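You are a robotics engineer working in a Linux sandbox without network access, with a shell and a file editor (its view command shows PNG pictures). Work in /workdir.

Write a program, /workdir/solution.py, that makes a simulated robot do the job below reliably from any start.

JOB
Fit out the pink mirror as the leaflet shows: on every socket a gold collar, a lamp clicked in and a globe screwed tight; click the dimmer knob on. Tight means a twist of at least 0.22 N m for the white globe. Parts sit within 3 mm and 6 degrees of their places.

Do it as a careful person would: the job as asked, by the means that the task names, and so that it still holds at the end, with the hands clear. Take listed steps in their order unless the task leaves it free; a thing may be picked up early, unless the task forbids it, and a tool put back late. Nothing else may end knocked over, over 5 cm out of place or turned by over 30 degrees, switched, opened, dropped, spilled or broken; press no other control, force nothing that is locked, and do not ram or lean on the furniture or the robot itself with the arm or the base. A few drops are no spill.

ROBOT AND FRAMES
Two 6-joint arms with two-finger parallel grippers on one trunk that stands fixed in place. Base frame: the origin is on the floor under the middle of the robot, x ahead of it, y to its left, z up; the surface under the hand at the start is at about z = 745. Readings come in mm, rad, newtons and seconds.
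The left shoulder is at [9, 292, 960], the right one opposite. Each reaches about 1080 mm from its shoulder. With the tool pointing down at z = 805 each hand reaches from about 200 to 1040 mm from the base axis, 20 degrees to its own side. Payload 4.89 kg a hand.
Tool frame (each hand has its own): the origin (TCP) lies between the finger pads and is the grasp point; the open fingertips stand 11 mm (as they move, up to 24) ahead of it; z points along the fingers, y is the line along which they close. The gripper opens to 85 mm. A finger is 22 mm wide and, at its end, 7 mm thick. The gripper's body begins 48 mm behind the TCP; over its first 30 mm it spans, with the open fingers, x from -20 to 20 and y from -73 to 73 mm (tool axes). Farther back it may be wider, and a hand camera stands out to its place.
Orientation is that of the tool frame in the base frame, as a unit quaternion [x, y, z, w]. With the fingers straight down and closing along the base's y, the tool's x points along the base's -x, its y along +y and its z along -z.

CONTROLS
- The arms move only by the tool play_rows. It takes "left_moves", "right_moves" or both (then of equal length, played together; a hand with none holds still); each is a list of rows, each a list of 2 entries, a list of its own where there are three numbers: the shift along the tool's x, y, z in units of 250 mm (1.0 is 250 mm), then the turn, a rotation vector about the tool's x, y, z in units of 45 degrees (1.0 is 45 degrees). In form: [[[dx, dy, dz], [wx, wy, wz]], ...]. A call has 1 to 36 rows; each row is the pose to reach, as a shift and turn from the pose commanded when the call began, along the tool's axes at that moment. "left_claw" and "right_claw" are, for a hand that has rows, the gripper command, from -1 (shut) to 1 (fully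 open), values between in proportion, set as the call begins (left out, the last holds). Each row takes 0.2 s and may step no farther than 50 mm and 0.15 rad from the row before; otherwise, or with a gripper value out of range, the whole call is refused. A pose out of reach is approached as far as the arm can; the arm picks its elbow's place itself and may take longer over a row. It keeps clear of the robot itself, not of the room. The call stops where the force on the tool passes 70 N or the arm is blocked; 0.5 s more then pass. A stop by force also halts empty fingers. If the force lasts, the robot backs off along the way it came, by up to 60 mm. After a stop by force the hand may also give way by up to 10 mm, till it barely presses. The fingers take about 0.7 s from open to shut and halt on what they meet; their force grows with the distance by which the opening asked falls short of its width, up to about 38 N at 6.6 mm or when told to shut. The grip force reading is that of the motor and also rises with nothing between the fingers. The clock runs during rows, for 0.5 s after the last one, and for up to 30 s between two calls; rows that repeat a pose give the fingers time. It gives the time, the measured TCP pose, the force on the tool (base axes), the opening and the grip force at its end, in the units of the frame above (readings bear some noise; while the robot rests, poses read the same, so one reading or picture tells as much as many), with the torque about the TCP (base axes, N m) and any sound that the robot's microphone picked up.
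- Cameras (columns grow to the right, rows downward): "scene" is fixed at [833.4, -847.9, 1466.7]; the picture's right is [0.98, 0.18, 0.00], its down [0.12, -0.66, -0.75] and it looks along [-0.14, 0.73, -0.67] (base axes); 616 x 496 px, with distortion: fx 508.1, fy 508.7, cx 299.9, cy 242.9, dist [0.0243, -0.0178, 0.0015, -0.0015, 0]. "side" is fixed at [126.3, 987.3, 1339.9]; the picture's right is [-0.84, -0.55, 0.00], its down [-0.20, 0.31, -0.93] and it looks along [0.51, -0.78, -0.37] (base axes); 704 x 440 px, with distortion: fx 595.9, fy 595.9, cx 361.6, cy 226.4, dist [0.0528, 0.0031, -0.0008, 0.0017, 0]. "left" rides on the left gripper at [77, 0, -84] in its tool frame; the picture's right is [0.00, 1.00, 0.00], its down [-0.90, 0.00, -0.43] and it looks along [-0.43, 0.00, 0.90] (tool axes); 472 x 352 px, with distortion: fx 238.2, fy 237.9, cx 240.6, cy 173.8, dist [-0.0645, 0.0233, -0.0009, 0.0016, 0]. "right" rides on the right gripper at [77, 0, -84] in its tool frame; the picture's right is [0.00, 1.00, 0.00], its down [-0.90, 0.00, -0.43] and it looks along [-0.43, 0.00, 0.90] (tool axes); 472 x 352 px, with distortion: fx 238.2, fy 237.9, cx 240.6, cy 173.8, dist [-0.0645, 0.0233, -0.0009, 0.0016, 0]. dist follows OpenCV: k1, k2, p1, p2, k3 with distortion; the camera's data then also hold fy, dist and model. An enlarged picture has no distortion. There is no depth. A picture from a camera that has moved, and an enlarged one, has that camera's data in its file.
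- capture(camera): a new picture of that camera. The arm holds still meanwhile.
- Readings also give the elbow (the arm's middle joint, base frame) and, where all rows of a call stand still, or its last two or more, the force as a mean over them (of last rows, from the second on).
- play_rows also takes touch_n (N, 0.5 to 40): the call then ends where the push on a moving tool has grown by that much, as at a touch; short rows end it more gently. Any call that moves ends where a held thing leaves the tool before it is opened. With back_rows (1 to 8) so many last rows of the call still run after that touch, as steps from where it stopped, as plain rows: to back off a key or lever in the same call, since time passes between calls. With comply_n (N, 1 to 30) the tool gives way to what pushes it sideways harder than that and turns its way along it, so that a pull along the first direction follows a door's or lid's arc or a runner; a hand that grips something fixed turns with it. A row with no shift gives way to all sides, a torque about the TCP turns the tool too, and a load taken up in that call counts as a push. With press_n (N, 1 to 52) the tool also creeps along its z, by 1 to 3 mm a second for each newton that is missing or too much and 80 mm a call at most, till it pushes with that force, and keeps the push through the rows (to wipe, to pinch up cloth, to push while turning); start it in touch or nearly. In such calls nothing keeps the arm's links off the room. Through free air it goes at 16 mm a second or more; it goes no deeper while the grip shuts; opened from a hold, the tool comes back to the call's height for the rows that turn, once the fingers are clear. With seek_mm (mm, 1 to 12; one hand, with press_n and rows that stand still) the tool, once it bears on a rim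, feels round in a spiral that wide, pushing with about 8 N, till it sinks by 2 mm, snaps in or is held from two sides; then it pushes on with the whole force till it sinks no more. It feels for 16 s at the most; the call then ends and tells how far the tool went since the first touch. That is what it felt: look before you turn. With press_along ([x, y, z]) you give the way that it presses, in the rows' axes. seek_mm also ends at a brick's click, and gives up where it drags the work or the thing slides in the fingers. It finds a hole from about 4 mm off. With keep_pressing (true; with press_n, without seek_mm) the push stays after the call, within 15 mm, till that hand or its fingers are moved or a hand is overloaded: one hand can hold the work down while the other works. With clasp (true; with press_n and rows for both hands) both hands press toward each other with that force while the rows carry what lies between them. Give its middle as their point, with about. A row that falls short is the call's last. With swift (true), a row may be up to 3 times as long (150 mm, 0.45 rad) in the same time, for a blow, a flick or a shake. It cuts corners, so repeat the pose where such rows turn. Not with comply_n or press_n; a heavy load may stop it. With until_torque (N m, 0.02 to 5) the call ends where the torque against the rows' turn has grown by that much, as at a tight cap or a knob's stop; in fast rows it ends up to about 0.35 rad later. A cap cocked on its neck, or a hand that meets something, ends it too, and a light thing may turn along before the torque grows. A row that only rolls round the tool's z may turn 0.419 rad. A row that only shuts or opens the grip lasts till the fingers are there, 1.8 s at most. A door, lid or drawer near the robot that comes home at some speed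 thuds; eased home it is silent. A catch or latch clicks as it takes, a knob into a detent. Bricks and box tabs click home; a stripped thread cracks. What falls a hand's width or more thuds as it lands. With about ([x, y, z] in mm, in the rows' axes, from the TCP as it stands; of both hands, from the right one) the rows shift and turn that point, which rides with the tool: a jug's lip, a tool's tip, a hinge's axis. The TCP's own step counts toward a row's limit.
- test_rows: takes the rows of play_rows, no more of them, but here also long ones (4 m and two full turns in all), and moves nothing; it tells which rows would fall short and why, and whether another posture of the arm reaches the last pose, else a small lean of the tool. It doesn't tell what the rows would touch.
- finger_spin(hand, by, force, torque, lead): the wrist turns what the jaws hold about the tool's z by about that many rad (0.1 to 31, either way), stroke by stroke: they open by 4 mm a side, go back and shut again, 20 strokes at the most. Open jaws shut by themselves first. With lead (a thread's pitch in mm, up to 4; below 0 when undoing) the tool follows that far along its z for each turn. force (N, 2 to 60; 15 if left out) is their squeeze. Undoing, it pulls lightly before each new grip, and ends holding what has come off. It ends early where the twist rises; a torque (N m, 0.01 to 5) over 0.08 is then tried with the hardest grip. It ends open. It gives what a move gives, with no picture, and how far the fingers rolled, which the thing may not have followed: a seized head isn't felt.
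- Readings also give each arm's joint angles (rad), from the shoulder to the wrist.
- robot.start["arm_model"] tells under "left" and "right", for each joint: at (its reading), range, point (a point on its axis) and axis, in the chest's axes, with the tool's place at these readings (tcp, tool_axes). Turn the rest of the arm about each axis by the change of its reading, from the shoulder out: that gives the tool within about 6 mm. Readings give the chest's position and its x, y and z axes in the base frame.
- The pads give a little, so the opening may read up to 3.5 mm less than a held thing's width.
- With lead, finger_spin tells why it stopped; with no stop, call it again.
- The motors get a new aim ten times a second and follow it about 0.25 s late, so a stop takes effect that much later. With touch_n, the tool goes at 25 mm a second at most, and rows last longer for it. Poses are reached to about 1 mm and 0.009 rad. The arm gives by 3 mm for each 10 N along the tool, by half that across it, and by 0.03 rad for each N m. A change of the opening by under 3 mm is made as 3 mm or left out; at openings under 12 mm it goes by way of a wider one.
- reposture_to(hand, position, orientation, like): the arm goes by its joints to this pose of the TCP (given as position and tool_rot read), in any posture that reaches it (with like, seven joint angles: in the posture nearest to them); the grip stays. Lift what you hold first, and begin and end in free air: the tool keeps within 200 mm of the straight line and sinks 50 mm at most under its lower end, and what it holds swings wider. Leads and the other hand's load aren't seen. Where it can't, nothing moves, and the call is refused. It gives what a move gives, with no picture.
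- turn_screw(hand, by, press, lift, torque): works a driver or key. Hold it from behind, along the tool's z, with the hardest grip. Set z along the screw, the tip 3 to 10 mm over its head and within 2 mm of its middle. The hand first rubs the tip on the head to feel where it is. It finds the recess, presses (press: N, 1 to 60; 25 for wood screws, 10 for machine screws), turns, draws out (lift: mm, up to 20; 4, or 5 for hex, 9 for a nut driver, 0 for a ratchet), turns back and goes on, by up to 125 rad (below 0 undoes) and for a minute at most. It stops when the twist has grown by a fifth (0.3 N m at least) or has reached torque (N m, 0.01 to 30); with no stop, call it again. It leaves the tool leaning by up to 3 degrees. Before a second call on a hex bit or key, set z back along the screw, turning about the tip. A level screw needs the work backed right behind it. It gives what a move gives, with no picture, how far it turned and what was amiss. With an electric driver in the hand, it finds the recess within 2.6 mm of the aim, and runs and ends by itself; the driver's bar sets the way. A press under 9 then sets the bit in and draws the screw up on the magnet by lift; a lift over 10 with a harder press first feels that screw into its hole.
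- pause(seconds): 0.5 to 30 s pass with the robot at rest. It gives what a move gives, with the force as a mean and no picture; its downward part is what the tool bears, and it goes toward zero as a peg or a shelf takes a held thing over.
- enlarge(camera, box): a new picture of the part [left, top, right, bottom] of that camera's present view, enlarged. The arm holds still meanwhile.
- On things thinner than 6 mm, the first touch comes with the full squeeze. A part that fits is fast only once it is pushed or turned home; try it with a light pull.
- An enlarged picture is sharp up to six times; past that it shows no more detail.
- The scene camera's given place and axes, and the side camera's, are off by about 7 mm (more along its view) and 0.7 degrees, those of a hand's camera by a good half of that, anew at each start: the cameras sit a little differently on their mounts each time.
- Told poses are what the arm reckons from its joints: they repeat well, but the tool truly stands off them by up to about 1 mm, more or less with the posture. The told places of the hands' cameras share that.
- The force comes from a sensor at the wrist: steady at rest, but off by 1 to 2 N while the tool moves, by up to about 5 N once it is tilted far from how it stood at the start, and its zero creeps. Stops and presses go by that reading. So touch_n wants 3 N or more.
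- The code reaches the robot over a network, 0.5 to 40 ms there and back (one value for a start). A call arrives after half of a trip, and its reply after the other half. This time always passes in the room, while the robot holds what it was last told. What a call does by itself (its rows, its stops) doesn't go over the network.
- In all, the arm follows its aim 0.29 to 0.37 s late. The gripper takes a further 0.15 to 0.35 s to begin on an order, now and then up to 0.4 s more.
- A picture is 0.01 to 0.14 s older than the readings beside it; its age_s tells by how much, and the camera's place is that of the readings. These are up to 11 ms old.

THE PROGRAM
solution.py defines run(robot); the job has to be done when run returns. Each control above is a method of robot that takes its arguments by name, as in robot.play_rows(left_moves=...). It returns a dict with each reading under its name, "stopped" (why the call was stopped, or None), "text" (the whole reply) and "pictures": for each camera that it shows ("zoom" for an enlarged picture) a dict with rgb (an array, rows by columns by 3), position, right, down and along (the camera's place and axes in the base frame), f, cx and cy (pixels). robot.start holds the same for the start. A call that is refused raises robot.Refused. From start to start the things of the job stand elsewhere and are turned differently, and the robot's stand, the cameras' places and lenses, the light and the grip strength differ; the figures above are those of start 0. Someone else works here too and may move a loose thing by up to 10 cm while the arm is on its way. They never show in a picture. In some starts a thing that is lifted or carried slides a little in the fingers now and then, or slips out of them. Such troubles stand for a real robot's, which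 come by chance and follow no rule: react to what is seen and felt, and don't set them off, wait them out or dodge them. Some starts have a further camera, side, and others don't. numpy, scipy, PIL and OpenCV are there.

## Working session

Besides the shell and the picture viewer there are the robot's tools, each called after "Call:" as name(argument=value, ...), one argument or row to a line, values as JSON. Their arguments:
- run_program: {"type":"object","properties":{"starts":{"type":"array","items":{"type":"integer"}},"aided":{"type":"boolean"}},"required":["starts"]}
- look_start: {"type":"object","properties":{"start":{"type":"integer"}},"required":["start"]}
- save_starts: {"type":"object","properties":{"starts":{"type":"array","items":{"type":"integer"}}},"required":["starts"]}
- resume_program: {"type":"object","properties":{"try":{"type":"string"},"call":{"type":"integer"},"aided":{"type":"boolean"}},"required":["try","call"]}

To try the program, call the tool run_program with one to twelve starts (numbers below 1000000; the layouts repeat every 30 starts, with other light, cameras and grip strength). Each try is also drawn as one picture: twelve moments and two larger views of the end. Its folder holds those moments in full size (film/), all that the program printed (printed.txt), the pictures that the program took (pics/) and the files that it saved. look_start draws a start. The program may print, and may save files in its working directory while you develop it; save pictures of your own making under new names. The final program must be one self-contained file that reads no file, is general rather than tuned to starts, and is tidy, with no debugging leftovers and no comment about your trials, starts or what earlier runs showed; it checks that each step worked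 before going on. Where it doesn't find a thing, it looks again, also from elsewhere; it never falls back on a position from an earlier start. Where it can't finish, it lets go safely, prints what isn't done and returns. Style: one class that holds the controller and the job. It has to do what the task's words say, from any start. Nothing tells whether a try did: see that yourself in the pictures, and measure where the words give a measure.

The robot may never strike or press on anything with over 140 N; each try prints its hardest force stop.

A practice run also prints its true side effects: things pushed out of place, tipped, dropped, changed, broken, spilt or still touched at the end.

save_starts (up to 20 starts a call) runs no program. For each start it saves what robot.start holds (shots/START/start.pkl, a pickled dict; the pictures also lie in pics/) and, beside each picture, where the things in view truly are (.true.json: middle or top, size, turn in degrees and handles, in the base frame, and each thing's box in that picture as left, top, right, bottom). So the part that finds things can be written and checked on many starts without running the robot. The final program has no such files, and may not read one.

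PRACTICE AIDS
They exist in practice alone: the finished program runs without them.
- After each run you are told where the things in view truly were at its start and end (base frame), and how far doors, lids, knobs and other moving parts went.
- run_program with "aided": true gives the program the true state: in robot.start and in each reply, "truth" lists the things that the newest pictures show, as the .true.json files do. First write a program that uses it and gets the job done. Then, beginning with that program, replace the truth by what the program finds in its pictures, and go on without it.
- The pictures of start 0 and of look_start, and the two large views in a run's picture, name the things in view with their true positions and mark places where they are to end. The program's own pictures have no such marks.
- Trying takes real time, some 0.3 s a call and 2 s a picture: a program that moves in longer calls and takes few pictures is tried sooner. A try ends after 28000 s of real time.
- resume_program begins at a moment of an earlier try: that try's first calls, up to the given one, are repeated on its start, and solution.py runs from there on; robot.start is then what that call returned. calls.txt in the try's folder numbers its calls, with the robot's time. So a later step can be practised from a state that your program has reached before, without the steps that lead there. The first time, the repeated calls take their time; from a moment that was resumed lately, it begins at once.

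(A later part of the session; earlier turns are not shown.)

```bash
cd /workdir; cat src/b_job.py
```

```text
class MirrorFitter:
    """Drives both arms through the job. A step that goes wrong raises RuntimeError."""

    def __init__(self, robot):
        self.robot = robot
        self.now = dict(robot.start)
        self.arms = {hand: self.read_arm(hand) for hand in HANDS}
        self.aim = {hand: self.pose(hand) for hand in HANDS}
        self.held = {hand: None for hand in HANDS}
        self.level = 745.0 - TABLE
        self.mat = self.mirror = None
        self.things = []
        self.fitted = {kind: set() for kind in PLACES}
        self.slack_globes = set()
        self.searches = 0

    # ------------------------------------------------------------ arms

    def read_arm(self, hand):
        """The arm's joints in the base frame, and its camera's place and lens."""
        told, picture = self.now["arm_model"][hand], self.now["pictures"][hand]
        chest = Record(p=np.array(self.now["chest position"]), R=np.array(self.now["chest axes"]).T)
        camera = place_camera(picture, np.zeros(6))
        return Record(rest=np.array(told["at"]), limits=np.array(told["range"]),
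                      pivots=placed(chest, np.array(told["point"])),
                      axes=np.array(told["axis"]) @ chest.R.T,
                      tool=compose(chest, Record(p=np.array(told["tcp"]),
                                                 R=np.array(told["tool_axes"]).T)),
                      camera=relative(self.pose(hand), Record(p=camera.eye, R=camera.axes)),
                      lens=camera, mount=np.zeros(6), white=table_colour(picture))

    def call(self, control, **arguments):
        reply = getattr(self.robot, control)(**arguments)
        self.now.update(reply)
        return reply

    def pose(self, hand):
        return Record(p=np.array(self.now[hand + "_position"], float),
                      R=Rotation.from_quat(self.now[hand + "_tool_rot"]).as_matrix())

    def width(self, hand):
        return self.now[hand + "_width"]

    def outward(self, hand, point):
        """The level direction from the arm's foot to a point."""
        return unit((point - self.arms[hand].pivots[0]) * [1, 1, 0])

    def joints(self, hand, p, R):
        """The joint angles for a pose of the TCP, or None if it lies out of reach."""
        arm = self.arms[hand]
        change = np.zeros(7)
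        change[0] = arm.axes[0, 2] * (bearing(p - arm.pivots[0]) - bearing(arm.tool.p - arm.pivots[0]))
        for _ in range(25):
            link, axes, pivots = Record(p=np.zeros(3), R=np.eye(3)), [], []
            for axis, pivot, turn in zip(arm.axes, arm.pivots, rot(arm.axes * change[:, None])):
                axes.append(link.R @ axis)
                pivots.append(placed(link, pivot))
                link = compose(link, Record(p=pivot - turn @ pivot, R=turn))
            tool, axes = compose(link, arm.tool), np.array(axes[:6])
            error = np.r_[(p - tool.p) / 300, R[:, 2] - tool.R[:, 2]]
            if np.linalg.norm(error) < 2e-3:
                q = arm.rest + change
                roll = rotvec(tool.R.T @ R)[2] * (arm.axes[6] @ arm.tool.R[:, 2])
                q[6] = (q[6] + roll + np.pi) % (2 * np.pi) - np.pi
                room = np.minimum(q - arm.limits[:, 0], arm.limits[:, 1] - q)
                return q if q[3] > 0.17 and room.min() >= 0 and room[6] > 0.06 else None
            jacobian = np.hstack([np.cross(axes, tool.p - pivots[:6]) / 300, np.cross(axes, tool.R[:, 2])])
            step = np.linalg.solve(jacobian @ jacobian.T + 1e-3 * np.eye(6), jacobian @ error)
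            change[:6] += step / max(1, 2 * np.abs(step).max())
        return None

    def reaches(self, hand, p, R):
        return self.joints(hand, p, R) is not None

    def nearest(self, hand, p, R):
        """This pose, drawn toward the arm's foot as far as its reach demands."""
        for back in (0, 4, 8, 15, 25, 40, 60, 90, 130, 180):
            if self.reaches(hand, p - self.outward(hand, p) * back, R):
                return Record(p=p - self.outward(hand, p) * back, R=R)
        return Record(p=p, R=R)

    def downward(self, hand, point, yaw=0.0):
        """Fingers down, with the camera toward the arm's foot or turned from there by yaw."""
        return frame(-UP, -spin(yaw) @ self.outward(hand, point))

    def play(self, hand, poses, opening=None, **options):
        """Send the tool through these poses, one row each, and return the last reply."""
        if opening is not None:
            options[hand + "_claw"] = float(np.clip(opening / 42.5 - 1, -1, 1))
        while poses:
            rows, turned, last = [], 0.0, self.aim[hand]
            for pose in poses[:36]:
                turned += np.linalg.norm(rotvec(last.R.T @ pose.R))
                if turned > 3.05:
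                    break
                row, last = relative(self.aim[hand], pose), pose
                rows.append([(row.p / 250).tolist(), (rotvec(row.R) * 4 / np.pi).tolist()])
            reply = self.call("play_rows", **{hand + "_moves": rows}, **options)
            poses, self.aim[hand] = poses[len(rows):], last
            if reply["stopped"]:
                self.aim[hand] = self.pose(hand)
                break
        return reply

    def move(self, hand, *goals, opening=None, rest=0):
        """Go through free air in straight legs, rolling the way that the wrist allows."""
        off = relative(self.aim[hand], self.pose(hand))
        if np.linalg.norm(off.p) > 3 or np.linalg.norm(rotvec(off.R)) > 0.02:
            self.aim[hand] = self.pose(hand)
        last, wrist, poses = self.aim[hand], self.now[hand + "_joint angles"][6], []
        sense = self.arms[hand].axes[6] @ self.arms[hand].tool.R[:, 2]
        for goal in goals:
            tilt = swing(last.R[:, 2], goal.R[:, 2])
            roll = rotvec((rot(tilt) @ last.R).T @ goal.R)[2]
            q = self.joints(hand, goal.p, goal.R)
            if q is not None:
                roll += 2 * np.pi * round((sense * (q[6] - wrist) - roll) / (2 * np.pi))
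                wrist = q[6]
            count = int(max(np.linalg.norm(goal.p - last.p) / 48,
                            np.hypot(roll, np.linalg.norm(tilt)) / 0.145)) + 1
            poses += [Record(p=last.p + (goal.p - last.p) * u, R=rot(tilt * u) @ last.R @ spin(roll * u))
                      for u in np.arange(1, count + 1) / count]
            last = goal
        reply = self.play(hand, poses + poses[-1:] * rest, opening)
        if reply["stopped"]:
            raise RuntimeError(f"the {hand} hand was stopped: {reply['stopped']}")
        if np.linalg.norm(self.pose(hand).p - last.p) > 15:
            raise RuntimeError(f"the {hand} hand fell short of its goal")

    def settle(self, hand, goal):
        """Go to a nearby pose, then take out what error the arm is left with."""
        self.move(hand, goal, rest=2)
        for _ in range(2):
            error = relative(self.pose(hand), goal)
            if np.linalg.norm(error.p) > 0.25 or np.linalg.norm(rotvec(error.R)) > 0.008:
                self.play(hand, [compose(self.aim[hand], error)] * 2)

    def slide(self, hand, shift, step=15.0, **options):
        """Shift the tool in a straight line, in rows of at most this step."""
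        count, start = int(np.linalg.norm(shift) / step) + 1, self.aim[hand]
        return self.play(hand, [Record(p=start.p + shift * k / count, R=start.R)
                                for k in range(1, count + 1)], **options)

    def feel(self, hand, shift, step=2.0):
        """Shift the tool gently until it touches something, and tell whether it did."""
        return bool(self.slide(hand, shift, step, touch_n=5)["stopped"])

    def set_grip(self, hand, opening):
        self.play(hand, [self.aim[hand]], opening)

    def route(self, hand, goal):
        """Way points to a pose: up, across clear of the leaflet, and down."""
        here, height = self.aim[hand], self.level + TRAVEL
        ends = [shifted(end, UP * max(0, height - end.p[2])) for end in (here, goal)]
        camera_path = np.linspace(ends[0].p, ends[1].p, 12) + UP * 60
        if self.mat and self.in_leaflet(camera_path, 115).any():
            ends[1:1] = [shifted(end, -self.mat.R[:, 0] * max(0, relative(self.mat, end).p[0] - self.mat.half[0]))
                         for end in ends]
        points, last = [], here
        for end in [self.nearest(hand, end.p, end.R) for end in ends]:
            if np.linalg.norm(end.p - last.p) > 1 and np.linalg.norm(end.p - goal.p) > 1:
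                points.append(end)
            last = end
        return points + [goal]

    def park(self, hand):
        spot_ = np.array([380.0, 500 * SIDE[hand], self.level + TRAVEL + 50])
        if apart(self.aim[hand].p, spot_) > 20:
            self.move(hand, *self.route(hand, Record(p=spot_, R=self.downward(hand, spot_))))

    def travel(self, hand, goal, opening=None, rest=0):
        """Take one hand to a pose, with the other one out of its way."""
        self.park(OTHER[hand])
        self.move(hand, *self.route(hand, goal), opening=opening, rest=rest)

    # ------------------------------------------------------------ looking

    def look(self, hand, point=None, half=None):
        """A view from the hand's camera of half mm to either side of a point, or of everything."""
        arm = self.arms[hand]
        size = np.array(arm.lens.picture["rgb"].shape[1::-1])
        box = np.r_[0, 0, size]
        if point is not None:
            camera = compose(self.pose(hand), arm.camera)
            local = (point - camera.p) @ camera.R
            span = size / size[0] * np.clip(half * arm.lens.focus / local[2], size[0] / 12, size[0] / 2)
            middle = np.clip(local[:2] / local[2] * arm.lens.focus + arm.lens.centre, span, size - span)
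            box = np.r_[middle - span, middle + span]
        picture = self.robot.enlarge(camera=hand, box=[int(round(edge)) for edge in box])["pictures"]["zoom"]
        view = develop(place_camera(picture, arm.mount), arm.white)
        other = self.pose(OTHER[hand])
        mask_finger(view, other, self.width(OTHER[hand]), np.sign((view.eye - other.p) @ other.R[:, 1]))
        for side in (1, -1):
            mask_finger(view, self.pose(hand), self.width(hand), side)
        return view

    def look_down(self, hand, point, height, half, yaw=0.0, aside=0.0):
        """Bring the camera to a height over a point and view it."""
        R = self.downward(hand, point, yaw)
        eye = point + UP * height + R[:, 0] * 0.21 * height + R[:, 1] * aside
        self.travel(hand, self.nearest(hand, eye - R @ self.arms[hand].camera.p, R),
                    None if self.held[hand] else 85, rest=2)
        return self.look(hand, point, half)

    def hand_for(self, point):
        return "left" if point[1] > 0 else "right"

    def floor(self, points, margin=0.0):
        """The height of the table, the mat or the mirror's face under the points."""
        return self.level + np.where(within(points, self.mirror, margin), FACE,
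                                     np.where(within(points, self.mat, margin), 0, TABLE))

    def in_leaflet(self, points, margin=0.0):
        """Whether the points lie in or behind the leaflet that leans at the back of the mat."""
        local = (points - self.mat.p) @ self.mat.R
        depth = local[..., 0] - self.mat.half[0] - 8 + margin
        return (((depth > 0.5 * (local[..., 2] - TABLE)) & (np.abs(local[..., 1]) < 208 + margin))
                | (depth > 190))

    def find_mat(self, views):
        step = 2.0
        ground = lattice(np.arange(250, 1150, step), np.arange(-750, 750, step), self.level)
        blue = ndimage.binary_opening(mosaic(views, ground, "blue") > 0.4, iterations=2)
        labels, count = ndimage.label(blue)
        sizes = np.bincount(labels[blue], minlength=count + 1)
        if sizes.sum() * step ** 2 < 40000:
            raise RuntimeError("the mat is not in view")
        points = ground[sizes[labels] > 0.15 * sizes.max()][:, :2].astype(np.float32)
        centre, sides, degrees = cv2.minAreaRect(points)
        yaw = np.radians(degrees) + (np.pi / 2 if sides[0] > sides[1] else 0)
        self.mat = Record(p=np.r_[centre, self.level], R=spin((yaw + np.pi / 2) % np.pi - np.pi / 2),
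                          half=np.sort(sides) / 2 + step / 2)

    def find_mirror(self, views):
        """Match the pink frame over the whole mat, then fit the edge of the glass."""
        step, half = 4.0, np.array([112.5, 145.0])
        ground = self.mat.p + lattice(np.arange(-440, 360, step), np.arange(-480, 480, step), FACE)
        pink = mosaic(views, ground, "pink") * ~self.in_leaflet(ground - UP * FACE)
        patch, best = square(50 * step, 101), (0, None)
        for yaw in turns(90):
            R = spin(yaw)
            band = (within(patch, Record(p=0 * UP, R=R, half=half))
                    & ~within(patch, Record(p=R[:, 0] * 21, R=R, half=np.array([81, 84]))))
            near = within(patch, Record(p=0 * UP, R=R, half=half + 25))
            match = cv2.matchTemplate(pink, (1.7 * band - 0.7 * near).astype(np.float32), cv2.TM_CCORR)
            row, column = np.unravel_index(match.argmax(), match.shape)
            if match.max() / band.sum() > best[0]:
                best = match.max() / band.sum(), Record(p=ground[row + 50, column + 50] - UP * FACE, R=R)
        if best[0] < 0.35:
            raise RuntimeError("the mirror is not in view")
        glass = fit(GLASS, views, *scatter(best[1], square(7, 3), np.outer([-0.04, 0, 0.04], UP)),
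                    (8, 4, 2), FLAT)
        self.mirror = Record(p=glass.p, R=glass.R, half=half)

    def relocate_mirror(self, hand):
        self.find_mirror([self.look_down(hand, self.mirror.p + UP * FACE, 300, 300, aside=aside)
                          for aside in (-50, 50)])

    def post(self, place):
        return Record(p=placed(self.mirror, POSTS[place]), R=self.mirror.R)

    def get_bearings(self):
        """Find the mat and the mirror from high over the front of the table."""
        for x, lean in ((430, 0.26), (520, 0.1), (380, 0.4)):
            views = []
            for hand in HANDS:
                R = frame([np.sin(lean), 0, -np.cos(lean)], [-1, 0, 0])
                self.move(hand, Record(p=np.array([x, 230 * SIDE[hand], self.level + 330]), R=R), opening=85)
            for hand in HANDS:
                self.arms[hand].white = table_colour(self.look(hand).picture)
                views.append(self.look(hand))
            try:
                self.find_mat(views)
                self.find_mirror(views)
                return views
            except RuntimeError as trouble:
                print(f"Looking again: {trouble}")
        raise RuntimeError("the mirror was not found")

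    def touch_level(self, hand, place):
        """Learn the mat's height, as this arm reckons it, by a touch on the top of a socket."""
        top = self.post(place).p
        self.travel(hand, Record(p=top + UP * (fingertip(0) + 18), R=self.downward(hand, top)), 0)
        touched = self.feel(hand, -UP * 32, 3)
        level = self.pose(hand).p[2] - fingertip(0) - SOCKET_TOP
        self.move(hand, shifted(self.aim[hand], UP * 30))
        if not touched or abs(level - self.level) > 8:
            raise RuntimeError("the socket was not felt where it was seen")
        self.level = self.mat.p[2] = self.mirror.p[2] = level

    def adjust_camera(self, hand, views, doubt):
        """Find the camera's mount and the mirror's place that best explain views of sockets."""
        arm, sightings = self.arms[hand], []
        for place, view in views:
            vars(view).update(vars(place_camera(view.picture, arm.mount)))
            seen = fit(SOCKET, [view], *scatter(self.post(place), square(doubt, 7)),
                       (doubt / 3, doubt / 6, doubt / 12), FLAT)
            if seen.quality > 0.25:
                sightings.append((place, view.picture, project(view, seen.p)))
        if len(sightings) < 7:
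            raise RuntimeError("too few sockets were seen")

        def misses(x):
            mirror, errors = Record(p=self.mirror.p + np.r_[x[6:8], 0], R=spin(x[8]) @ self.mirror.R), []
            for place, picture, pixel in sightings:
                view, top = place_camera(picture, x[:6]), placed(mirror, POSTS[place])
                errors.append((project(view, top) - pixel) * np.linalg.norm(top - view.eye) / view.focus)
            return np.r_[np.ravel(errors), x[:3] / 30, x[3:6] * 15]

        found = least_squares(misses, np.r_[arm.mount, 0, 0, 0], loss="soft_l1", f_scale=0.3,
                              x_scale=[1, 1, 1, 0.005, 0.005, 0.005, 1, 1, 0.005])
        if np.median(np.abs(found.fun)) > 0.5:
            raise RuntimeError("the views of the sockets disagree")
        arm.mount = found.x[:6]
        self.mirror.p = self.mirror.p + np.r_[found.x[6:8], 0]
        self.mirror.R = spin(found.x[8]) @ self.mirror.R

    def calibrate(self, hand):
        """Work out how the camera sits on its mount from views of the sockets at several turns."""
        arm, views = self.arms[hand], []
        places = sorted(range(6), key=lambda place: apart(self.post(place).p, arm.pivots[0]))[:4]
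        middle = np.mean([self.post(place).p for place in places[:2]], 0)
        for yaw, height in ((-1.7, 190), (0, 280), (0, 190), (1.7, 190)):
            R = self.downward(hand, middle, yaw)
            self.travel(hand, self.nearest(hand, middle + UP * (height - 84) - R[:, 0] * 10, R), 85, rest=3)
            camera = compose(self.pose(hand), arm.camera)
            for place in places:
                local = relative(camera, self.post(place)).p
                if abs(local[0]) < 0.8 * local[2] and -0.6 < local[1] / local[2] < 0.3:
                    views.append((place, self.look(hand, self.post(place).p, 35)))
        self.adjust_camera(hand, views, 12)
        self.touch_level(hand, places[0])
        self.adjust_camera(hand, views, 4)

    def prepare(self):
        """Find the mirror, calibrate both cameras on it and list the loose things."""
        views = self.get_bearings()
        for hand, view in zip(HANDS, views):
            self.calibrate(hand)
            vars(view).update(vars(place_camera(view.picture, self.arms[hand].mount)))
        self.find_mat(views)
        for hand, centre in self.patches():
            self.scan(hand, centre)

    def recognise(self, kind, views, eye, point):
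        """The pose that best suits a thing of this kind, seen from an eye in line with a point."""
        shape, floor, reaches = SHAPES[kind], self.floor(point), (5, 3, 1.5, 0.8)

        def on_sight_line(height):
            return eye + (point - eye) * (floor + height - eye[2]) / (point - eye)[2]

        if kind == "holder" or len(views) == 1:
            hold = FLAT if kind == "holder" else (0.02, 0.02, 1, 2e4, 2e4, 2)
            thing = fit(shape, views, *guesses(shape, shape.poses, on_sight_line), reaches, hold)
        else:
            poses = shape.poses + shape.odd_poses
            first = fit(shape, views, *guesses(shape, poses, on_sight_line), reaches)
            core = placed(first, UP * shape.core)
            if kind == "globe":
                stands = core[2] > self.floor(core, 10) + 26.5
                poses = [pose for pose in poses if (pose[0] == 0) == stands]
            thing = fit(shape, views, *guesses(shape, poses, lambda height: core), reaches[1:])
            if kind != "globe" and first.quality > thing.quality + 0.03:
                thing = first
            if len(poses) == 1 or angle(thing.R[:, 2], UP) < STANDING.get(kind, 0):
                thing.p, thing.R = placed(thing, UP * shape.core) - UP * shape.core, np.eye(3)
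        thing.kind, thing.core, thing.failures = kind, placed(thing, UP * shape.core), 0
        thing.closure = closure(shape, views, thing)
        return thing

    def take_stock(self, views, centre, half):
        """Bring the list of loose things up to date for the ground that the views show."""
        step, found = 2.0, []
        ground = centre * [1, 1, 0] + lattice(*[np.arange(-half, half, step)] * 2)
        ground[..., 2] = ndimage.gaussian_filter(self.floor(ground), 4)
        for kind in SHAPES:
            tried = []
            for view in views:
                for point in spot(kind, view, ground, step):
                    if self.in_leaflet(point, 5) or any(apart(point, old) < 0.7 * RADIUS[kind] for old in tried):
                        continue
                    tried.append(point)
                    thing = self.recognise(kind, views, view.eye, point)
                    if thing.quality > 0.25 and self.lies_loose(thing, views):
                        found.append(thing)
        kept = []
        for thing in sorted(found, key=lambda thing: -thing.quality):
            if not any(self.overlap(thing, other) for other in kept):
                kept.append(thing)
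        for old in self.things:
            same = [thing for thing in kept if self.overlap(thing, old)]
            for thing in same:
                thing.failures = max(thing.failures, old.failures)
            in_view = all(shows(view, old.core + circle(30, 0, 6)).all() for view in views)
            if not same and (old.kind == "holder" or not in_view):
                kept.append(old)
        self.things = kept

    def lies_loose(self, thing, views):
        """Whether a find is well in view and rests where a loose thing can."""
        rim = thing.core + circle(RADIUS[thing.kind], 0, 6)
        on_post = any(apart(thing.core, self.post(place).p) < 8 for place in self.fitted.get(thing.kind, ()))
        lowest = (thing.p + SKINS[thing.kind][::7] @ thing.R.T)[:, 2].min() - self.floor(thing.core, 20)
        return (any(shows(view, rim).all() for view in views) and not on_post and -50 < lowest < 28
                and thing.core[2] > self.level + TABLE - 3 and not self.in_leaflet(thing.core, 5))

    def overlap(self, a, b):
        if {a.kind, b.kind} == {"lamp", "holder"}:
            return False
        return any(apart(one.core, point) < RADIUS[other.kind] + 2 for one, other in ((a, b), (b, a))
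                   for point in (other.core, (other.core + other.p) / 2, other.p))

    def patches(self, shift=0.0):
        """The hands and the middles of the patches in which the table is looked over."""
        back = self.mat.half[0] + shift
        return [(hand, placed(self.mat, np.array([back + x, SIDE[hand] * (y + 1.5 * shift), 0])))
                for hand in HANDS[::-1] for y, xs in ((160, (-390, -190, 0)), (460, (0, -190, -390)))
                for x in xs]

    def scan(self, hand, centre, yaw=0.0):
        self.take_stock([self.look_down(hand, centre, 330, 200, yaw)], centre, 260)

    def loose(self, kind, quality=0.0):
        return [thing for thing in self.things if thing.kind == kind and thing.quality > quality]

    def vacant(self, kind):
        """The places that still lack this kind of part."""
        return [place for place in PLACES[kind] if place not in self.fitted[kind]]

    def search(self, kind, near):
        """Look the table over, outward from a point, until enough parts of a kind are known."""
        self.searches += 1
        shift, yaw = ((0, 0.0), (-95, 0.7), (45, -0.7))[self.searches % 3]
        patches = sorted(self.patches(shift), key=lambda patch: apart(patch[1], near))
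        for hand, centre in [(self.hand_for(near), np.r_[near[:2], self.level])] + patches:
            self.scan(hand, centre, yaw)
            if len(self.loose(kind, 0.48)) >= len(self.vacant(kind)):
                return

    def close_up(self, hand, point):
        """Two near views of a spot, and a fresh list of what lies round it."""
        point = np.r_[point[:2], self.floor(point)]
        views = [self.look_down(hand, point, 245, 105, aside=aside) for aside in (-45, 45)]
        self.take_stock(views, point, 120)
        return views
```

```bash
cd /workdir; cat src/b_work.py; cat src/c_run.py; cat src/dev.py; cat src/d_a.py; cat build.py
```

```text
    # ------------------------------------------------------------ planning

    def seat(self, kind, place):
        return Record(p=np.r_[self.post(place).p[:2], self.level + HOME[kind]], R=self.mirror.R)

    def relief(self, thing, half):
        """A map in cells of 1 mm of how high everything else stands round a thing."""
        ground = thing.core + square(half, 2 * half + 1)
        heights = self.floor(ground).astype(np.float32)
        clouds = [self.post(place).p + STUMP for place in range(len(POSTS))]
        clouds += [placed(self.seat(kind, place), SKINS[kind])
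                   for kind, places in self.fitted.items() for place in places]
        for other in self.things:
            if other is not thing:
                clouds.append(placed(other, SKINS[other.kind]))
                if other.kind == "lamp" and other.R[2, 2] > 0.9:
                    clouds.append(other.p + 1.3 * STUMP)
        cloud = np.vstack(clouds)
        cells = np.rint(cloud[:, :2] - ground[0, 0, :2]).astype(int)
        keep = ((cells >= 0) & (cells <= 2 * half)).all(1)
        np.maximum.at(heights, tuple(cells[keep].T), cloud[keep, 2])
        return heights

    def grips(self, thing, half=130):
        """Each hand's best grip on a thing for each use, weighed by how near it comes to others."""
        grips, heights = ways_to_grip(thing.kind, thing.R[:, 2]), self.relief(thing, half)
        points = np.array([thing.p + grip.offset + hand_outline(grip.width, grip.opening) @ grip.R.T
                           for grip in grips])
        cells = np.clip(np.rint(points[..., :2] - thing.core[:2]).astype(int) + half, 0, 2 * half)
        costs = np.array([grip.cost for grip in grips]) + 200 * self.in_leaflet(points, 6).any(1)
        for margin, air, penalty, per_mm in ((1, 0.6, 25, 5), (2, 0.9, 4, 0), (4, 0.9, 1.5, 0)):
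            wider = cv2.dilate(heights, cv2.getStructuringElement(cv2.MORPH_ELLIPSE, (2 * margin + 1,) * 2))
            depth = (wider[cells[..., 0], cells[..., 1]] + air - points[..., 2]).max(1)
            costs += (depth > 0) * (penalty + per_mm * depth)
        best = []
        for hand in HANDS:
            outward, uses, too_far = self.outward(hand, thing.core), set(), set()
            if not self.reaches(hand, thing.core + UP * 60, frame(0.7 * outward - UP, -outward)):
                continue
            turned = costs + 0.3 * np.array([grip.R[:, 0] @ outward for grip in grips])
            for index in np.argsort(turned):
                grip = Record(**vars(grips[index]), hand=hand, thing=thing, p=thing.p + grips[index].offset)
                if turned[index] > 150 or len(uses) == 2:
                    break
                if grip.use not in uses and grip.R.tobytes() not in too_far:
                    grip.way = grip.R[:, 2] if grip.use == "fit" else -UP
                    if self.reaches(hand, grip.p - grip.way * 50, grip.R):
                        grip.cost = turned[index]
                        best.append(grip)
                        uses.add(grip.use)
                    else:
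                        too_far.add(grip.R.tobytes())
        return best

    def serves(self, hand, place, beyond=0.0):
        """Whether this hand can work upright on a place of the mirror."""
        top = self.post(place).p
        above = np.r_[top[:2], self.level + CLEAR["globe"] + 43] + self.outward(hand, top) * beyond
        return self.reaches(hand, above, self.downward(hand, top))

    def choose(self, things, places):
        """The best grip on any of these things, with the place that its part is to go to.

        Its place is None if the part must first be set down elsewhere.
        """
        served = {hand: [place for place in places if self.serves(hand, place)] for hand in HANDS}
        options = [grip for thing in things for grip in self.grips(thing)]
        if not options:
            for thing in things:
                thing.failures += 2
            raise RuntimeError(f"no {things[0].kind} can be reached")
        for grip in options:
            grip.fitter = OTHER[grip.hand] if grip.use == "pass" else grip.hand
            grip.place = None
            if grip.use != "shift" and served[grip.fitter]:
                grip.place = max(served[grip.fitter], key=lambda place: (
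                    place not in served[OTHER[grip.fitter]], self.post(place).p[0]))

        def cost(grip):
            thing = grip.thing
            if grip.place is None:
                detour = 20 + 20 * (thing.kind == "lamp" and grip.use == "fit")
            else:
                rivals = sum(other.fitter == grip.fitter and other.place is not None for other in options)
                detour = 0.7 * rivals - 4 * (grip.place not in served[OTHER[grip.fitter]])
            return (grip.cost + detour + 12 * thing.failures + 300 * max(0, 0.5 - thing.quality)
                    - 40 * within(thing.core, self.mirror))

        return min(options, key=cost)

    def free_spots(self, near):
        """Level, open spots that both hands reach, the handiest first."""
        front = self.mat.half[0] + 70
        spots = placed(self.mat, lattice(np.arange(-front, 60, 10), np.arange(-400, 401, 10)).reshape(-1, 3))
        spots[:, 2] = self.floor(spots, 32)
        good = (spots[:, 2] == self.floor(spots, -32)) & ~within(spots, self.mirror, 60)
        for hand in HANDS:
            good &= apart(spots, self.arms[hand].pivots[0]) < 860
        room = np.min([apart(spots, thing.core) - RADIUS[thing.kind] for thing in self.things]
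                      + [np.full(len(spots), 60.0)], 0)
        cost = apart(spots, near) + 8 * (self.level - spots[:, 2]) + 30 * (60 - room)
        return spots[good][np.argsort(cost[good])]

    # ------------------------------------------------------------ handling

    def part(self, hand):
        """The pose of the part in this hand."""
        return compose(self.pose(hand), self.held[hand])

    def tool_for(self, hand, origin, R):
        """The pose of the tool, turned like R, that has the held part's origin at this point."""
        return Record(p=origin - R @ self.held[hand].p, R=R)

    def close_on(self, hand, kind, pose, width):
        """Shut the fingers on a part that has this pose and should be this wide."""
        self.set_grip(hand, 0)
        if abs(self.width(hand) - width) > 4:
            raise RuntimeError(f"the {hand} hand did not get the {kind}")
        part = relative(self.pose(hand), pose)
        return Record(p=part.p, R=part.R, kind=kind, width=self.width(hand))

    def check_hold(self, hand):
        if abs(self.width(hand) - self.held[hand].width) > 4.5:
            raise RuntimeError(f"the {self.held[hand].kind} is no longer properly held")

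    def let_go(self, hand, back=45.0):
        """Open a little and back off along the fingers."""
        self.held[hand] = None
        self.set_grip(hand, max(self.width(hand) + 13, 32))
        self.aim[hand] = self.pose(hand)
        goal = shifted(self.aim[hand], -self.aim[hand].R[:, 2] * back)
        self.move(hand, self.nearest(hand, goal.p, goal.R), rest=1)

    def pick(self, grip):
        hand, thing, shape = grip.hand, grip.thing, SHAPES[grip.thing.kind]
        self.travel(hand, shifted(grip, -grip.way * 48), grip.opening, rest=2)
        seen = fit(shape, [self.look(hand, thing.core, 50)], *scatter(thing, square(2, 3)), (2, 1, 0.6),
                   (0.02, 0.02, 30, 3000, 3000, 300))
        shift = (placed(seen, UP * shape.core) - thing.core) * [1, 1, 0]
        if seen.quality < 0.25 or np.linalg.norm(shift) > 4:
            raise RuntimeError(f"the {thing.kind} is not where it was")
        self.settle(hand, shifted(grip, shift - grip.way * 48))
        if self.feel(hand, grip.way * 48, 5):
            if np.linalg.norm(self.pose(hand).p - grip.p - shift) > 2.5:
                raise RuntimeError(f"the fingers met something beside the {thing.kind}")
            self.slide(hand, -grip.way * 0.6)
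        part = self.held[hand] = self.close_on(hand, thing.kind, shifted(thing, shift), grip.width)
        middle = np.clip((relative(self.pose(hand), grip).p - part.p) @ part.R[:, 2], 0, shape.core)
        part.p[1] = -part.R[1, 2] * (shape.core if shape.ball else middle)
        self.things = [other for other in self.things if other is not thing]
        self.move(hand, shifted(self.aim[hand], UP * 45))
        self.check_hold(hand)

    def set_down(self, hand):
        """Lay the held part on a free spot, the way that it would rest."""
        part, spots = self.held[hand], self.free_spots(self.pose(hand).p)
        for _ in range(3):
            if not len(spots):
                break
            place, R = spots[0], self.downward(hand, spots[0])
            axis = R @ part.R[:, 2]
            resting = UP if axis[2] > 0.7 else unit(axis * [1, 1, 0]) + UP * 0.14 * (part.kind == "globe")
            turn = swing(axis, resting)
            R = rot(turn / max(1, np.linalg.norm(turn) / 0.65)) @ R
            points = np.vstack([placed(part, SKINS[part.kind]), hand_outline(round(part.width), round(part.width))])
            goal = Record(p=place - R @ placed(part, UP * SHAPES[part.kind].core), R=R)
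            goal.p[2] = place[2] - (points @ R[2]).min()
            self.travel(hand, shifted(goal, UP * 45))
            if self.feel(hand, -UP * 52, 5) and self.pose(hand).p[2] < goal.p[2] + 7:
                thing = self.part(hand)
                thing.kind, thing.core = part.kind, placed(thing, UP * SHAPES[part.kind].core)
                thing.quality, thing.failures = 0.6, 0
                self.things.append(thing)
                self.slide(hand, UP * 0.5)
                return self.let_go(hand)
            spots = spots[apart(spots, place) > 70]
        raise RuntimeError(f"there is no free spot for the {part.kind}")

    def meeting(self, side_hand, spread):
        """Where two hands meet, and the two directions, this far apart, in which they point there."""
        point = np.array([max(420, self.mirror.p[0] - 175), 0, self.level + 135])
        lean = SIDE[side_hand] * spread / 2
        return point, *(np.array([0, way * np.sin(lean), -np.cos(lean)]) for way in (-1, 1))

    def see_held(self, hand, cameras, doubt, hold=(0.02, 0.02, 0.02, 2, 2, 2)):
        """The pose of the part in a hand as these cameras see it."""
        kind, part = self.held[hand].kind, self.part(hand)
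        shape = SHAPES[kind]
        centre = placed(part, UP * shape.core * (0.6 if kind == "lamp" else 0.8))
        views = [self.look(camera, centre, 1.2 * RADIUS[kind] + 20 + doubt) for camera in cameras]
        turnings = np.vstack([0 * UP, np.eye(3), -np.eye(3)]) * doubt / 25
        p, R = scatter(part, np.vstack([0 * UP, np.eye(3), -np.eye(3)]) * doubt, turnings)
        p += placed(part, UP * shape.core) - part.p - R[:, :, 2] * shape.core
        seen = fit(shape, views, p, R, (doubt, doubt / 2, 1, 0.5), hold)
        if seen.quality < 0.25:
            raise RuntimeError(f"the {kind} is not seen in the {hand} hand")
        return seen, views

    def gauge(self, hand):
        """Measure the part in a hand, and a lamp's blade, while the other hand looks on."""
        seen, views = self.see_held(hand, HANDS, 2.5)
        if self.held[hand].kind == "lamp":
            seen = fit(BLADED_LAMP, views, *scatter(seen, 0 * UP, np.outer(turns(18) / 2, seen.R[:, 2])),
                       (1, 0.6, 0.4, 0.4))
        part = relative(self.pose(hand), seen)
        self.held[hand].p, self.held[hand].R = part.p, part.R

    def show(self, hand):
        """Hold a part that is gripped along its axis up to the other hand's camera."""
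        viewer = OTHER[hand]
        point, toward, across = self.meeting(viewer, np.pi / 2)
        self.travel(hand, self.tool_for(hand, point, frame(across, [-1, 0, 0])))
        self.move(viewer, *self.route(viewer, Record(p=point - toward * 55, R=frame(toward, across))),
                  opening=85, rest=3)
        self.gauge(hand)

    def hand_over(self, giver):
        """Let the other hand take the part from its top, along its axis."""
        taker, part = OTHER[giver], self.held[giver]
        point, toward, across = self.meeting(giver, angle(UP, -part.R[:, 2]))
        width, depth, opening = {"lamp": (13.5, 37.3, 30), "globe": (44, 40, 62)}.get(part.kind, (25, 33, 40))
        self.travel(giver, self.tool_for(giver, point, frame(toward, across) @ frame(UP, -part.R[:, 2]).T))
        self.check_hold(giver)
        standby = Record(p=point - across * (depth + 55), R=frame(across, [-1, 0, 0]))
        self.move(taker, *self.route(taker, standby), opening=opening, rest=3)
        seen, _ = self.see_held(giver, HANDS, 5)
        found = relative(self.pose(giver), seen)
        part.p, part.R = found.p, found.R
        if part.kind != "globe":
            edges = lattice([-11, 11], [0]).reshape(-1, 3) + UP * [[[fingertip(part.width)]], [[part.p[2] - 22]]]
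            depth = max(depth, ((edges - part.p) @ part.R[:, 2]).max() + 1.5 + fingertip(width))
        if not 1.3 < angle(UP, -part.R[:, 2]) < 2.3 or depth > 44:
            raise RuntimeError(f"the {part.kind} lies badly in the {giver} hand")
        self.settle(taker, Record(p=placed(seen, UP * depth), R=frame(-seen.R[:, 2], [-1, 0, 0])))
        taken = self.close_on(taker, part.kind, seen, width)
        self.held[taker] = taken
        self.held[giver] = None
        self.set_grip(giver, part.width + 20)
        self.move(giver, shifted(self.aim[giver], -toward * (45 if part.kind == "globe" else 30)),
                  opening=85, rest=2)
        self.check_hold(taker)
        self.gauge(taker)

    # ------------------------------------------------------------ fitting

    def upright(self, hand, R):
        """The turn of the tool next to R with the held part upright and a blade along its slot."""
        part = self.held[hand]
        R = rot(swing(R @ part.R[:, 2], UP)) @ R
        if part.kind == "lamp":
            off = bearing(self.mirror.R[:, 1]) - bearing(R @ part.R[:, 0])
            R = spin((off + np.pi / 2) % np.pi - np.pi / 2) @ R
        return R

    def sight(self, hand, kind, place):
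        """The middle of a place as this hand sees it, or None if the place is not there."""
        shape = {"globe": SHAPES["lamp"], "knob": SHAFT}.get(kind, SOCKET)
        post = self.post(place)
        view = self.look(hand, post.p + UP * 14 * (kind == "globe"), 36)
        seen = fit(shape, [view], *scatter(post, square(4, 5)), (1.5, 0.8, 0.4), FLAT)
        return seen.p if seen.quality > 0.3 and apart(seen.p, post.p) < 7 else None

    def hover(self, hand, place):
        """Hold the part over its place and return the middle of that place as seen from there."""
        kind = self.held[hand].kind
        for _ in range(2):
            top = self.post(place).p
            R = self.upright(hand, self.downward(hand, top))
            if kind == "globe":
                R = self.wound_back(hand, top + UP * 75, R)
< truncated lines 272-300 >
...timeError(f"the {part.kind} has tipped in the fingers")
        R = self.upright(hand, self.aim[hand].R)
        goal = self.tool_for(hand, np.r_[middle[:2], self.level + CLEAR[part.kind]], R)
        self.move(hand, self.nearest(hand, goal.p + UP * 8, R), goal)
        self.settle(hand, goal)
        return middle

    def short_of_home(self, hand):
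        return self.part(hand).p[2] - self.level - HOME[self.held[hand].kind]

    def press(self, hand, force, **options):
        """Push the held part straight down, ease off again, and tell whether it clicked."""
        R = self.aim[hand].R
        reply = self.play(hand, [self.aim[hand]] * 12, press_n=force, press_along=(-UP @ R).tolist(), **options)
        give = max(0, reply[hand + "_wrist_force"][2]) / 4.0
        self.aim[hand] = Record(p=self.pose(hand).p - UP * give, R=R)
        self.slide(hand, UP * give)
        return "snap" in reply["text"] or "click" in reply["text"].partition("heard")[2]

    def is_on(self, hand, kind, middle):
        """Whether the camera sees a part at home on the place with this middle."""
        shape, home = SHAPES[kind], Record(p=np.r_[middle[:2], self.level + HOME[kind]], R=np.eye(3))
        view = self.look(hand, placed(home, UP * shape.core), RADIUS[kind] + 25)
        seen = fit(shape, [view], *scatter(home, square(2, 3)), (2, 1, 0.6), FLAT)
        return seen.quality > 0.28 and apart(seen.p, middle) < 2.5

    def seat_collar(self, hand, place):
        middle = self.line_up(hand, place)
        self.feel(hand, -UP * (self.short_of_home(hand) + 4), 5)
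        if self.short_of_home(hand) > 4:
            self.press(hand, 8, seek_mm=4)
            self.feel(hand, -UP * (self.short_of_home(hand) + 4), 5)
        if self.short_of_home(hand) > 4:
            return False
        self.let_go(hand)
        if not self.is_on(hand, "collar", middle):
            raise RuntimeError("the collar does not sit on its socket")
        self.fitted["collar"].add(place)
        return True

    def click_in(self, hand, place):
        kind = self.held[hand].kind
        self.line_up(hand, place)
        self.feel(hand, -UP * (self.short_of_home(hand) + 2))
        clicked = self.press(hand, 25) or self.press(hand, 32, seek_mm=3)
        if not clicked:
            height = self.pose(hand).p[2]
            clicked = (self.short_of_home(hand) < 2.5 and self.feel(hand, UP * 7, 1)
                       and self.pose(hand).p[2] < height + 2)
        if clicked:
            self.fitted[kind].add(place)
            self.let_go(hand)
        return clicked

    def roll(self, hand, middle, by, step, lead=0.0, **options):
        """Turn the tool clockwise, as seen from above, about the vertical through a point."""
        start, count = self.aim[hand], int(abs(by) / step) + 1
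        poses = [Record(p=middle + spin(-turn) @ (start.p - middle) - UP * lead * turn / (2 * np.pi),
                        R=spin(-turn) @ start.R) for turn in np.arange(1, count + 1) * by / count]
        return self.play(hand, poses + poses[-1:] * options.pop("rest", 0), **options)

    def stroke(self, hand, middle):
        """Screw on as far as the wrist goes, and tell whether the twist rose on the way."""
        room = self.now[hand + "_joint angles"][6] + WRIST
        step = 0.3 if angle(self.aim[hand].R[:, 2], -UP) < 1e-3 else 0.145
        return bool(self.roll(hand, middle, room, step, PITCH, until_torque=0.12)["stopped"])

    def regrip(self, hand, middle, height, squeeze):
        """Open, wind the wrist back and take the globe again, upright and centred."""
        self.set_grip(hand, 55)
        p = np.r_[middle[:2], height]
        self.aim[hand] = self.pose(hand)
        self.move(hand, Record(p=p, R=frame(-UP, self.aim[hand].R[:, 0])))
        self.roll(hand, middle, self.now[hand + "_joint angles"][6] - WRIST, 0.41)
        self.set_grip(hand, 44 - squeeze)
        if self.width(hand) < 41 or self.width(hand) > 48:
            raise RuntimeError("the globe was not felt on its socket")

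    def tighten(self, hand, middle):
        """Turn on in small steps, and return the twist that was reached."""
        twist = 0.0
        for step in range(12):
            reply = self.roll(hand, middle, 0.05 if twist < 0.2 else 0.03, 0.03, rest=1)
            twist = reply[hand + "_torque"][2]
            if twist > TIGHT:
                twist = min(twist, self.call("pause", seconds=0.5)[hand + "_torque"][2])
            if twist > TIGHT or (step > 4 and twist < 0.08):
                break
        return twist

    def screw_tight(self, hand, place, middle, height):
        """Screw down a globe that sits on its socket, with the TCP starting at this height."""
        squeeze, lowest = 5.5, self.level + HOME["globe"] + 39
        for _ in range(8):
            self.regrip(hand, middle, height, squeeze)
            if self.stroke(hand, middle):
                if self.now[hand + "_joint angles"][6] < 0.7 - WRIST:
                    self.regrip(hand, middle, self.pose(hand).p[2], squeeze)
                twist = self.tighten(hand, middle)
                if twist > TIGHT:
                    self.slack_globes.discard(place)
                    break
                squeeze += 1.5 * (twist > 0.15)
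            height = max(lowest, self.pose(hand).p[2])
        self.let_go(hand)
        if not self.is_on(hand, "globe", middle):
            self.slack_globes.add(place)
        if place in self.slack_globes:
            raise RuntimeError("the globe is not tight")

    def screw_on(self, hand, place):
        middle = self.line_up(hand, place)
        self.feel(hand, -UP * (self.short_of_home(hand) + 1), 5)
        if self.short_of_home(hand) > 9:
            self.press(hand, 8, seek_mm=4)
        if self.short_of_home(hand) > 9:
            return False
        if self.stroke(hand, middle):
            self.roll(hand, middle, self.now[hand + "_joint angles"][6] - WRIST, 0.145, PITCH)
            return False
        height = self.part(hand).p[2] + 40
        self.held[hand] = None
        self.fitted["globe"].add(place)
        self.slack_globes.add(place)
        self.screw_tight(hand, place, middle, height)
        return True

    def install(self, hand, place):
        kind = self.held[hand].kind
        attempt = {"collar": self.seat_collar, "globe": self.screw_on}.get(kind, self.click_in)
        for _ in range(3):
            if attempt(hand, place):
                return
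            self.move(hand, shifted(self.aim[hand], UP * 45))
            self.check_hold(hand)
            self.show(hand)
        raise RuntimeError(f"the {kind} did not go home")

    # ------------------------------------------------------------ the job

    def fit_one(self, kind):
        """Fit one more part of a kind, or move one to where it can be fitted from."""
        places = self.vacant(kind)
        if not [thing for thing in self.loose(kind) if thing.failures < 3]:
            self.search(kind, self.mirror.p)
        if not self.loose(kind):
            raise RuntimeError(f"no {kind} was found")
        grip = self.choose(self.loose(kind), places)
        wanted = grip.thing.core
        self.close_up(grip.hand, wanted)
        there = [thing for thing in self.loose(kind) if apart(thing.core, wanted) < 25]
        if not there:
            raise RuntimeError(f"the {kind} is no longer there")
        grip = self.choose(there, places)
        grip.thing.failures += 1
        self.pick(grip)
        if grip.place is None:
            return self.set_down(grip.hand)
        if grip.use == "pass":
            self.hand_over(grip.hand)
        elif kind == "lamp":
            self.show(grip.hand)
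        self.install(grip.fitter, grip.place)

    def recover(self):
        """Free both hands after a mishap, and set down what they still hold."""
        for hand in sorted(HANDS, key=lambda hand: self.held[hand] is not None):
            self.aim[hand] = self.pose(hand)
            if self.held[hand] and self.width(hand) > 6:
                try:
                    self.set_down(hand)
                    continue
                except RuntimeError as trouble:
                    print(f"Letting go: {trouble}")
            if self.held[hand] or self.aim[hand].p[2] < self.level + TRAVEL + 20:
                self.let_go(hand)

    def fit_all(self, kind):
        for _ in range(4 * len(PLACES[kind]) + 4):
            if not self.vacant(kind):
                return
            try:
                self.fit_one(kind)
            except RuntimeError as trouble:
                print(f"Trying again: {trouble}")
                hand = min(HANDS, key=lambda hand: abs(self.pose(hand).p[1]))
                near = self.pose(hand).p
                self.recover()
                if len(self.loose(kind, 0.48)) < len(self.vacant(kind)):
                    self.search(kind, near)

    def work(self):
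        self.prepare()
        for kind in PLACES:
            self.fit_all(kind)
        for hand in HANDS:
            self.park(hand)


def run(robot):
    MirrorFitter(robot).work()


# ================================================================ DEV ONLY
import pickle, time, copy, sys, os, glob, traceback
np.set_printoptions(precision=1, suppress=True, linewidth=200)
LOG = open('log.txt', 'w', buffering=1)
class Spy:
    def __init__(s, robot):
        s.r = robot; s.start = robot.start; s.Refused = robot.Refused; s.n = 0; s.t = robot.start['t']; s.real = 0; s.truth = robot.start.get('truth')
    def __getattr__(s, name):
        def f(**kw):
            t0 = time.time(); r = getattr(s.r, name)(**kw); s.n += 1; s.real += time.time() - t0
            s.t = r.get('t', s.t); s.truth = r.get('truth', s.truth)
            if name not in ('enlarge', 'capture'):
                h = 'left' if 'left_moves' in kw or kw.get('hand') == 'left' else 'right'
                extra = [l for l in r['text'].split('\n') if l != r['stopped'] and not l.startswith(('t:', 'left_', 'right_', 'chest', 'left joints', 'right joints'))]
                fr = sys._getframe(1); st = []
                while fr and fr.f_code.co_name not in ('fit_one', 'run', 'work'):
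                    if fr.f_code.co_name not in ('call', 'play', 'g', 'move', 'slide'): st.append(fr.f_code.co_name)
                    fr = fr.f_back
                opts = ' '.join('%s=%s' % (k.replace('left_', '').replace('right_', ''), round(v, 2) if isinstance(v, float) else v) for k, v in kw.items() if 'moves' not in k and k != 'press_along')
                LOG.write('  #%d t%.1f r%.1f %s %s n%d %s p%s F%s T%s w%s/%.0f q%.2f %s %s\n' % (s.n, s.t, time.time() - t0, '<'.join(st[:2]), h[0], len(kw.get(h + '_moves', [])), opts, r[h + '_position'], r[h + '_wrist_force'], r[h + '_torque'][2], r[h + '_width'], r[h + '_gripper_force'], r[h + '_joint angles'][6], (r['stopped'] or '')[:110], extra or ''))
            return r
        return f
os.makedirs('dbg', exist_ok=True); os.makedirs('ck', exist_ok=True)
_fit = fit; SPY = []; NF = [0]
def slim(v):
    return dict(jpg=cv2.imencode('.jpg', v.picture['rgb'], [cv2.IMWRITE_JPEG_QUALITY, 97, cv2.IMWRITE_JPEG_SAMPLING_FACTOR, cv2.IMWRITE_JPEG_SAMPLING_FACTOR_444])[1], eye=v.eye, axes=v.axes, focus=v.focus, centre=v.centre, white=v.white)
_develop = develop
def develop(view, white):
    view.white = white; return _develop(view, white)
def fit(shape, views, p, R, reaches, *hold):
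    r = _fit(shape, views, p, R, reaches, *hold); who = sys._getframe(1).f_code.co_name
    if who not in ('take_stock', 'adjust_camera', 'find_mirror'):
        name = [k for k, v in dict(SHAPES, BLADED_LAMP=BLADED_LAMP, SOCKET=SOCKET, SHAFT=SHAFT, GLASS=GLASS).items() if v is shape]; name = name[0] if name else '?'
        NF[0] += 1; p0 = np.reshape(p, (-1, 3)).mean(0); R0 = np.reshape(R, (-1, 3, 3))[0]
        LOG.write('  FIT%d %s %s q%.2f d%s tilt%.1f\n' % (NF[0], who, name, r.quality, r.p - p0, np.degrees(angle(r.R[:, 2], R0[:, 2]))))
        pickle.dump(dict(who=who, name=name, views=[slim(v) for v in views], p=p, R=R, reaches=reaches, hold=hold, r=r), open('dbg/%d.pkl' % NF[0], 'wb'))
    return r
def tilt(R): return np.degrees(angle(R[:, 2], UP))
class Dev(MirrorFitter):
    def note(s, *a): LOG.write('@t%.0f r%.0f ' % (s.robot.t, time.time() - s.T0) + ' '.join(map(str, a)) + '\n')
    def save(s):
        pickle.dump({k: v for k, v in vars(s).items() if k not in ('robot', 'T0')}, open('ck/%.1f.pkl' % s.now['t'], 'wb'))
    def take_stock(s, views, centre, half):
        before = list(s.things); super().take_stock(views, centre, half); NF[0] += 1
        new = [t for t in s.things if not any(t is b for b in before)]
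        pickle.dump(dict(who='stock', views=[slim(v) for v in views], centre=centre, half=half, things=new, level=s.level, mat=s.mat, mirror=s.mirror, fitted=s.fitted), open('dbg/%d.pkl' % NF[0], 'wb'))
        LOG.write('  STOCK%d ' % NF[0] + '; '.join('%s%s %.0f q%.2f' % (t.kind[0], t.core.round().astype(int), tilt(t.R), t.quality) for t in new) + '\n')
    def fit_one(s, kind):
        s.save(); s.note('fit_one', kind, 'vacant', s.vacant(kind), 'known', len(s.loose(kind)), 'ck %.1f' % s.now['t'])
        try: super().fit_one(kind)
        except RuntimeError as e: s.note('TROUBLE', e); raise
    def pick(s, g):
        s.note('pick', g.thing.kind, g.thing.core, 'tilt %.0f' % tilt(g.thing.R), g.hand, g.use, 'cost %.1f lean %.0f open %.0f' % (g.cost, 180 - tilt(g.R), g.opening), 'place', g.place); super().pick(g); s.inhand(g.hand)
    def inhand(s, h): s.note('held', h, s.held[h].p, 'axis', (s.held[h].R[:, 2] * 57.3), 'blade %.0f' % np.degrees(bearing(s.held[h].R[:, 0])))
    def gauge(s, h): super().gauge(h); s.inhand(h)
    def line_up(s, h, place):
        m = super().line_up(h, place); s.inhand(h); s.note('middle', m, 'off', m - s.post(place).p); return m
    def short_of_home(s, h):
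        d = super().short_of_home(h); LOG.write('  short %.1f\n' % d); return d
    def install(s, h, place):
        s.save(); s.note('install', h, place, 'ck %.1f' % s.now['t']); super().install(h, place); s.note('DONE')
    def calibrate(s, h):
        super().calibrate(h); s.note('cal', h, s.arms[h].mount[:3], np.degrees(s.arms[h].mount[3:]), s.level, s.mirror.p, np.degrees(bearing(s.mirror.R[:, 0])))
def make(robot, src=None):
    spy = Spy(robot)
    if 'arm_model' in robot.start: j = Dev(spy)
    else:
        j = Dev.__new__(Dev); j.robot = spy
        f = min(glob.glob(f'/workdir/runs/{src}/ck/*.pkl'), key=lambda f: abs(float(os.path.basename(f)[:-4]) - robot.start['t']))
        print('resume', f, robot.start['t']); vars(j).update(pickle.load(open(f, 'rb')))
    j.T0 = time.time(); return j
for k in ('collar', 'lamp', 'globe'): PLACES[k] = [0, 1]
def run(robot):
    j = make(robot); j.work(); print(j.fitted, j.slack_globes, j.now['t'], time.time() - j.T0)
import sys
parts=['a_head','b_job','b_work']+sys.argv[1:]
open('/workdir/solution.py','w').write(''.join(open(f'/workdir/src/{p}.py').read() for p in parts))
```

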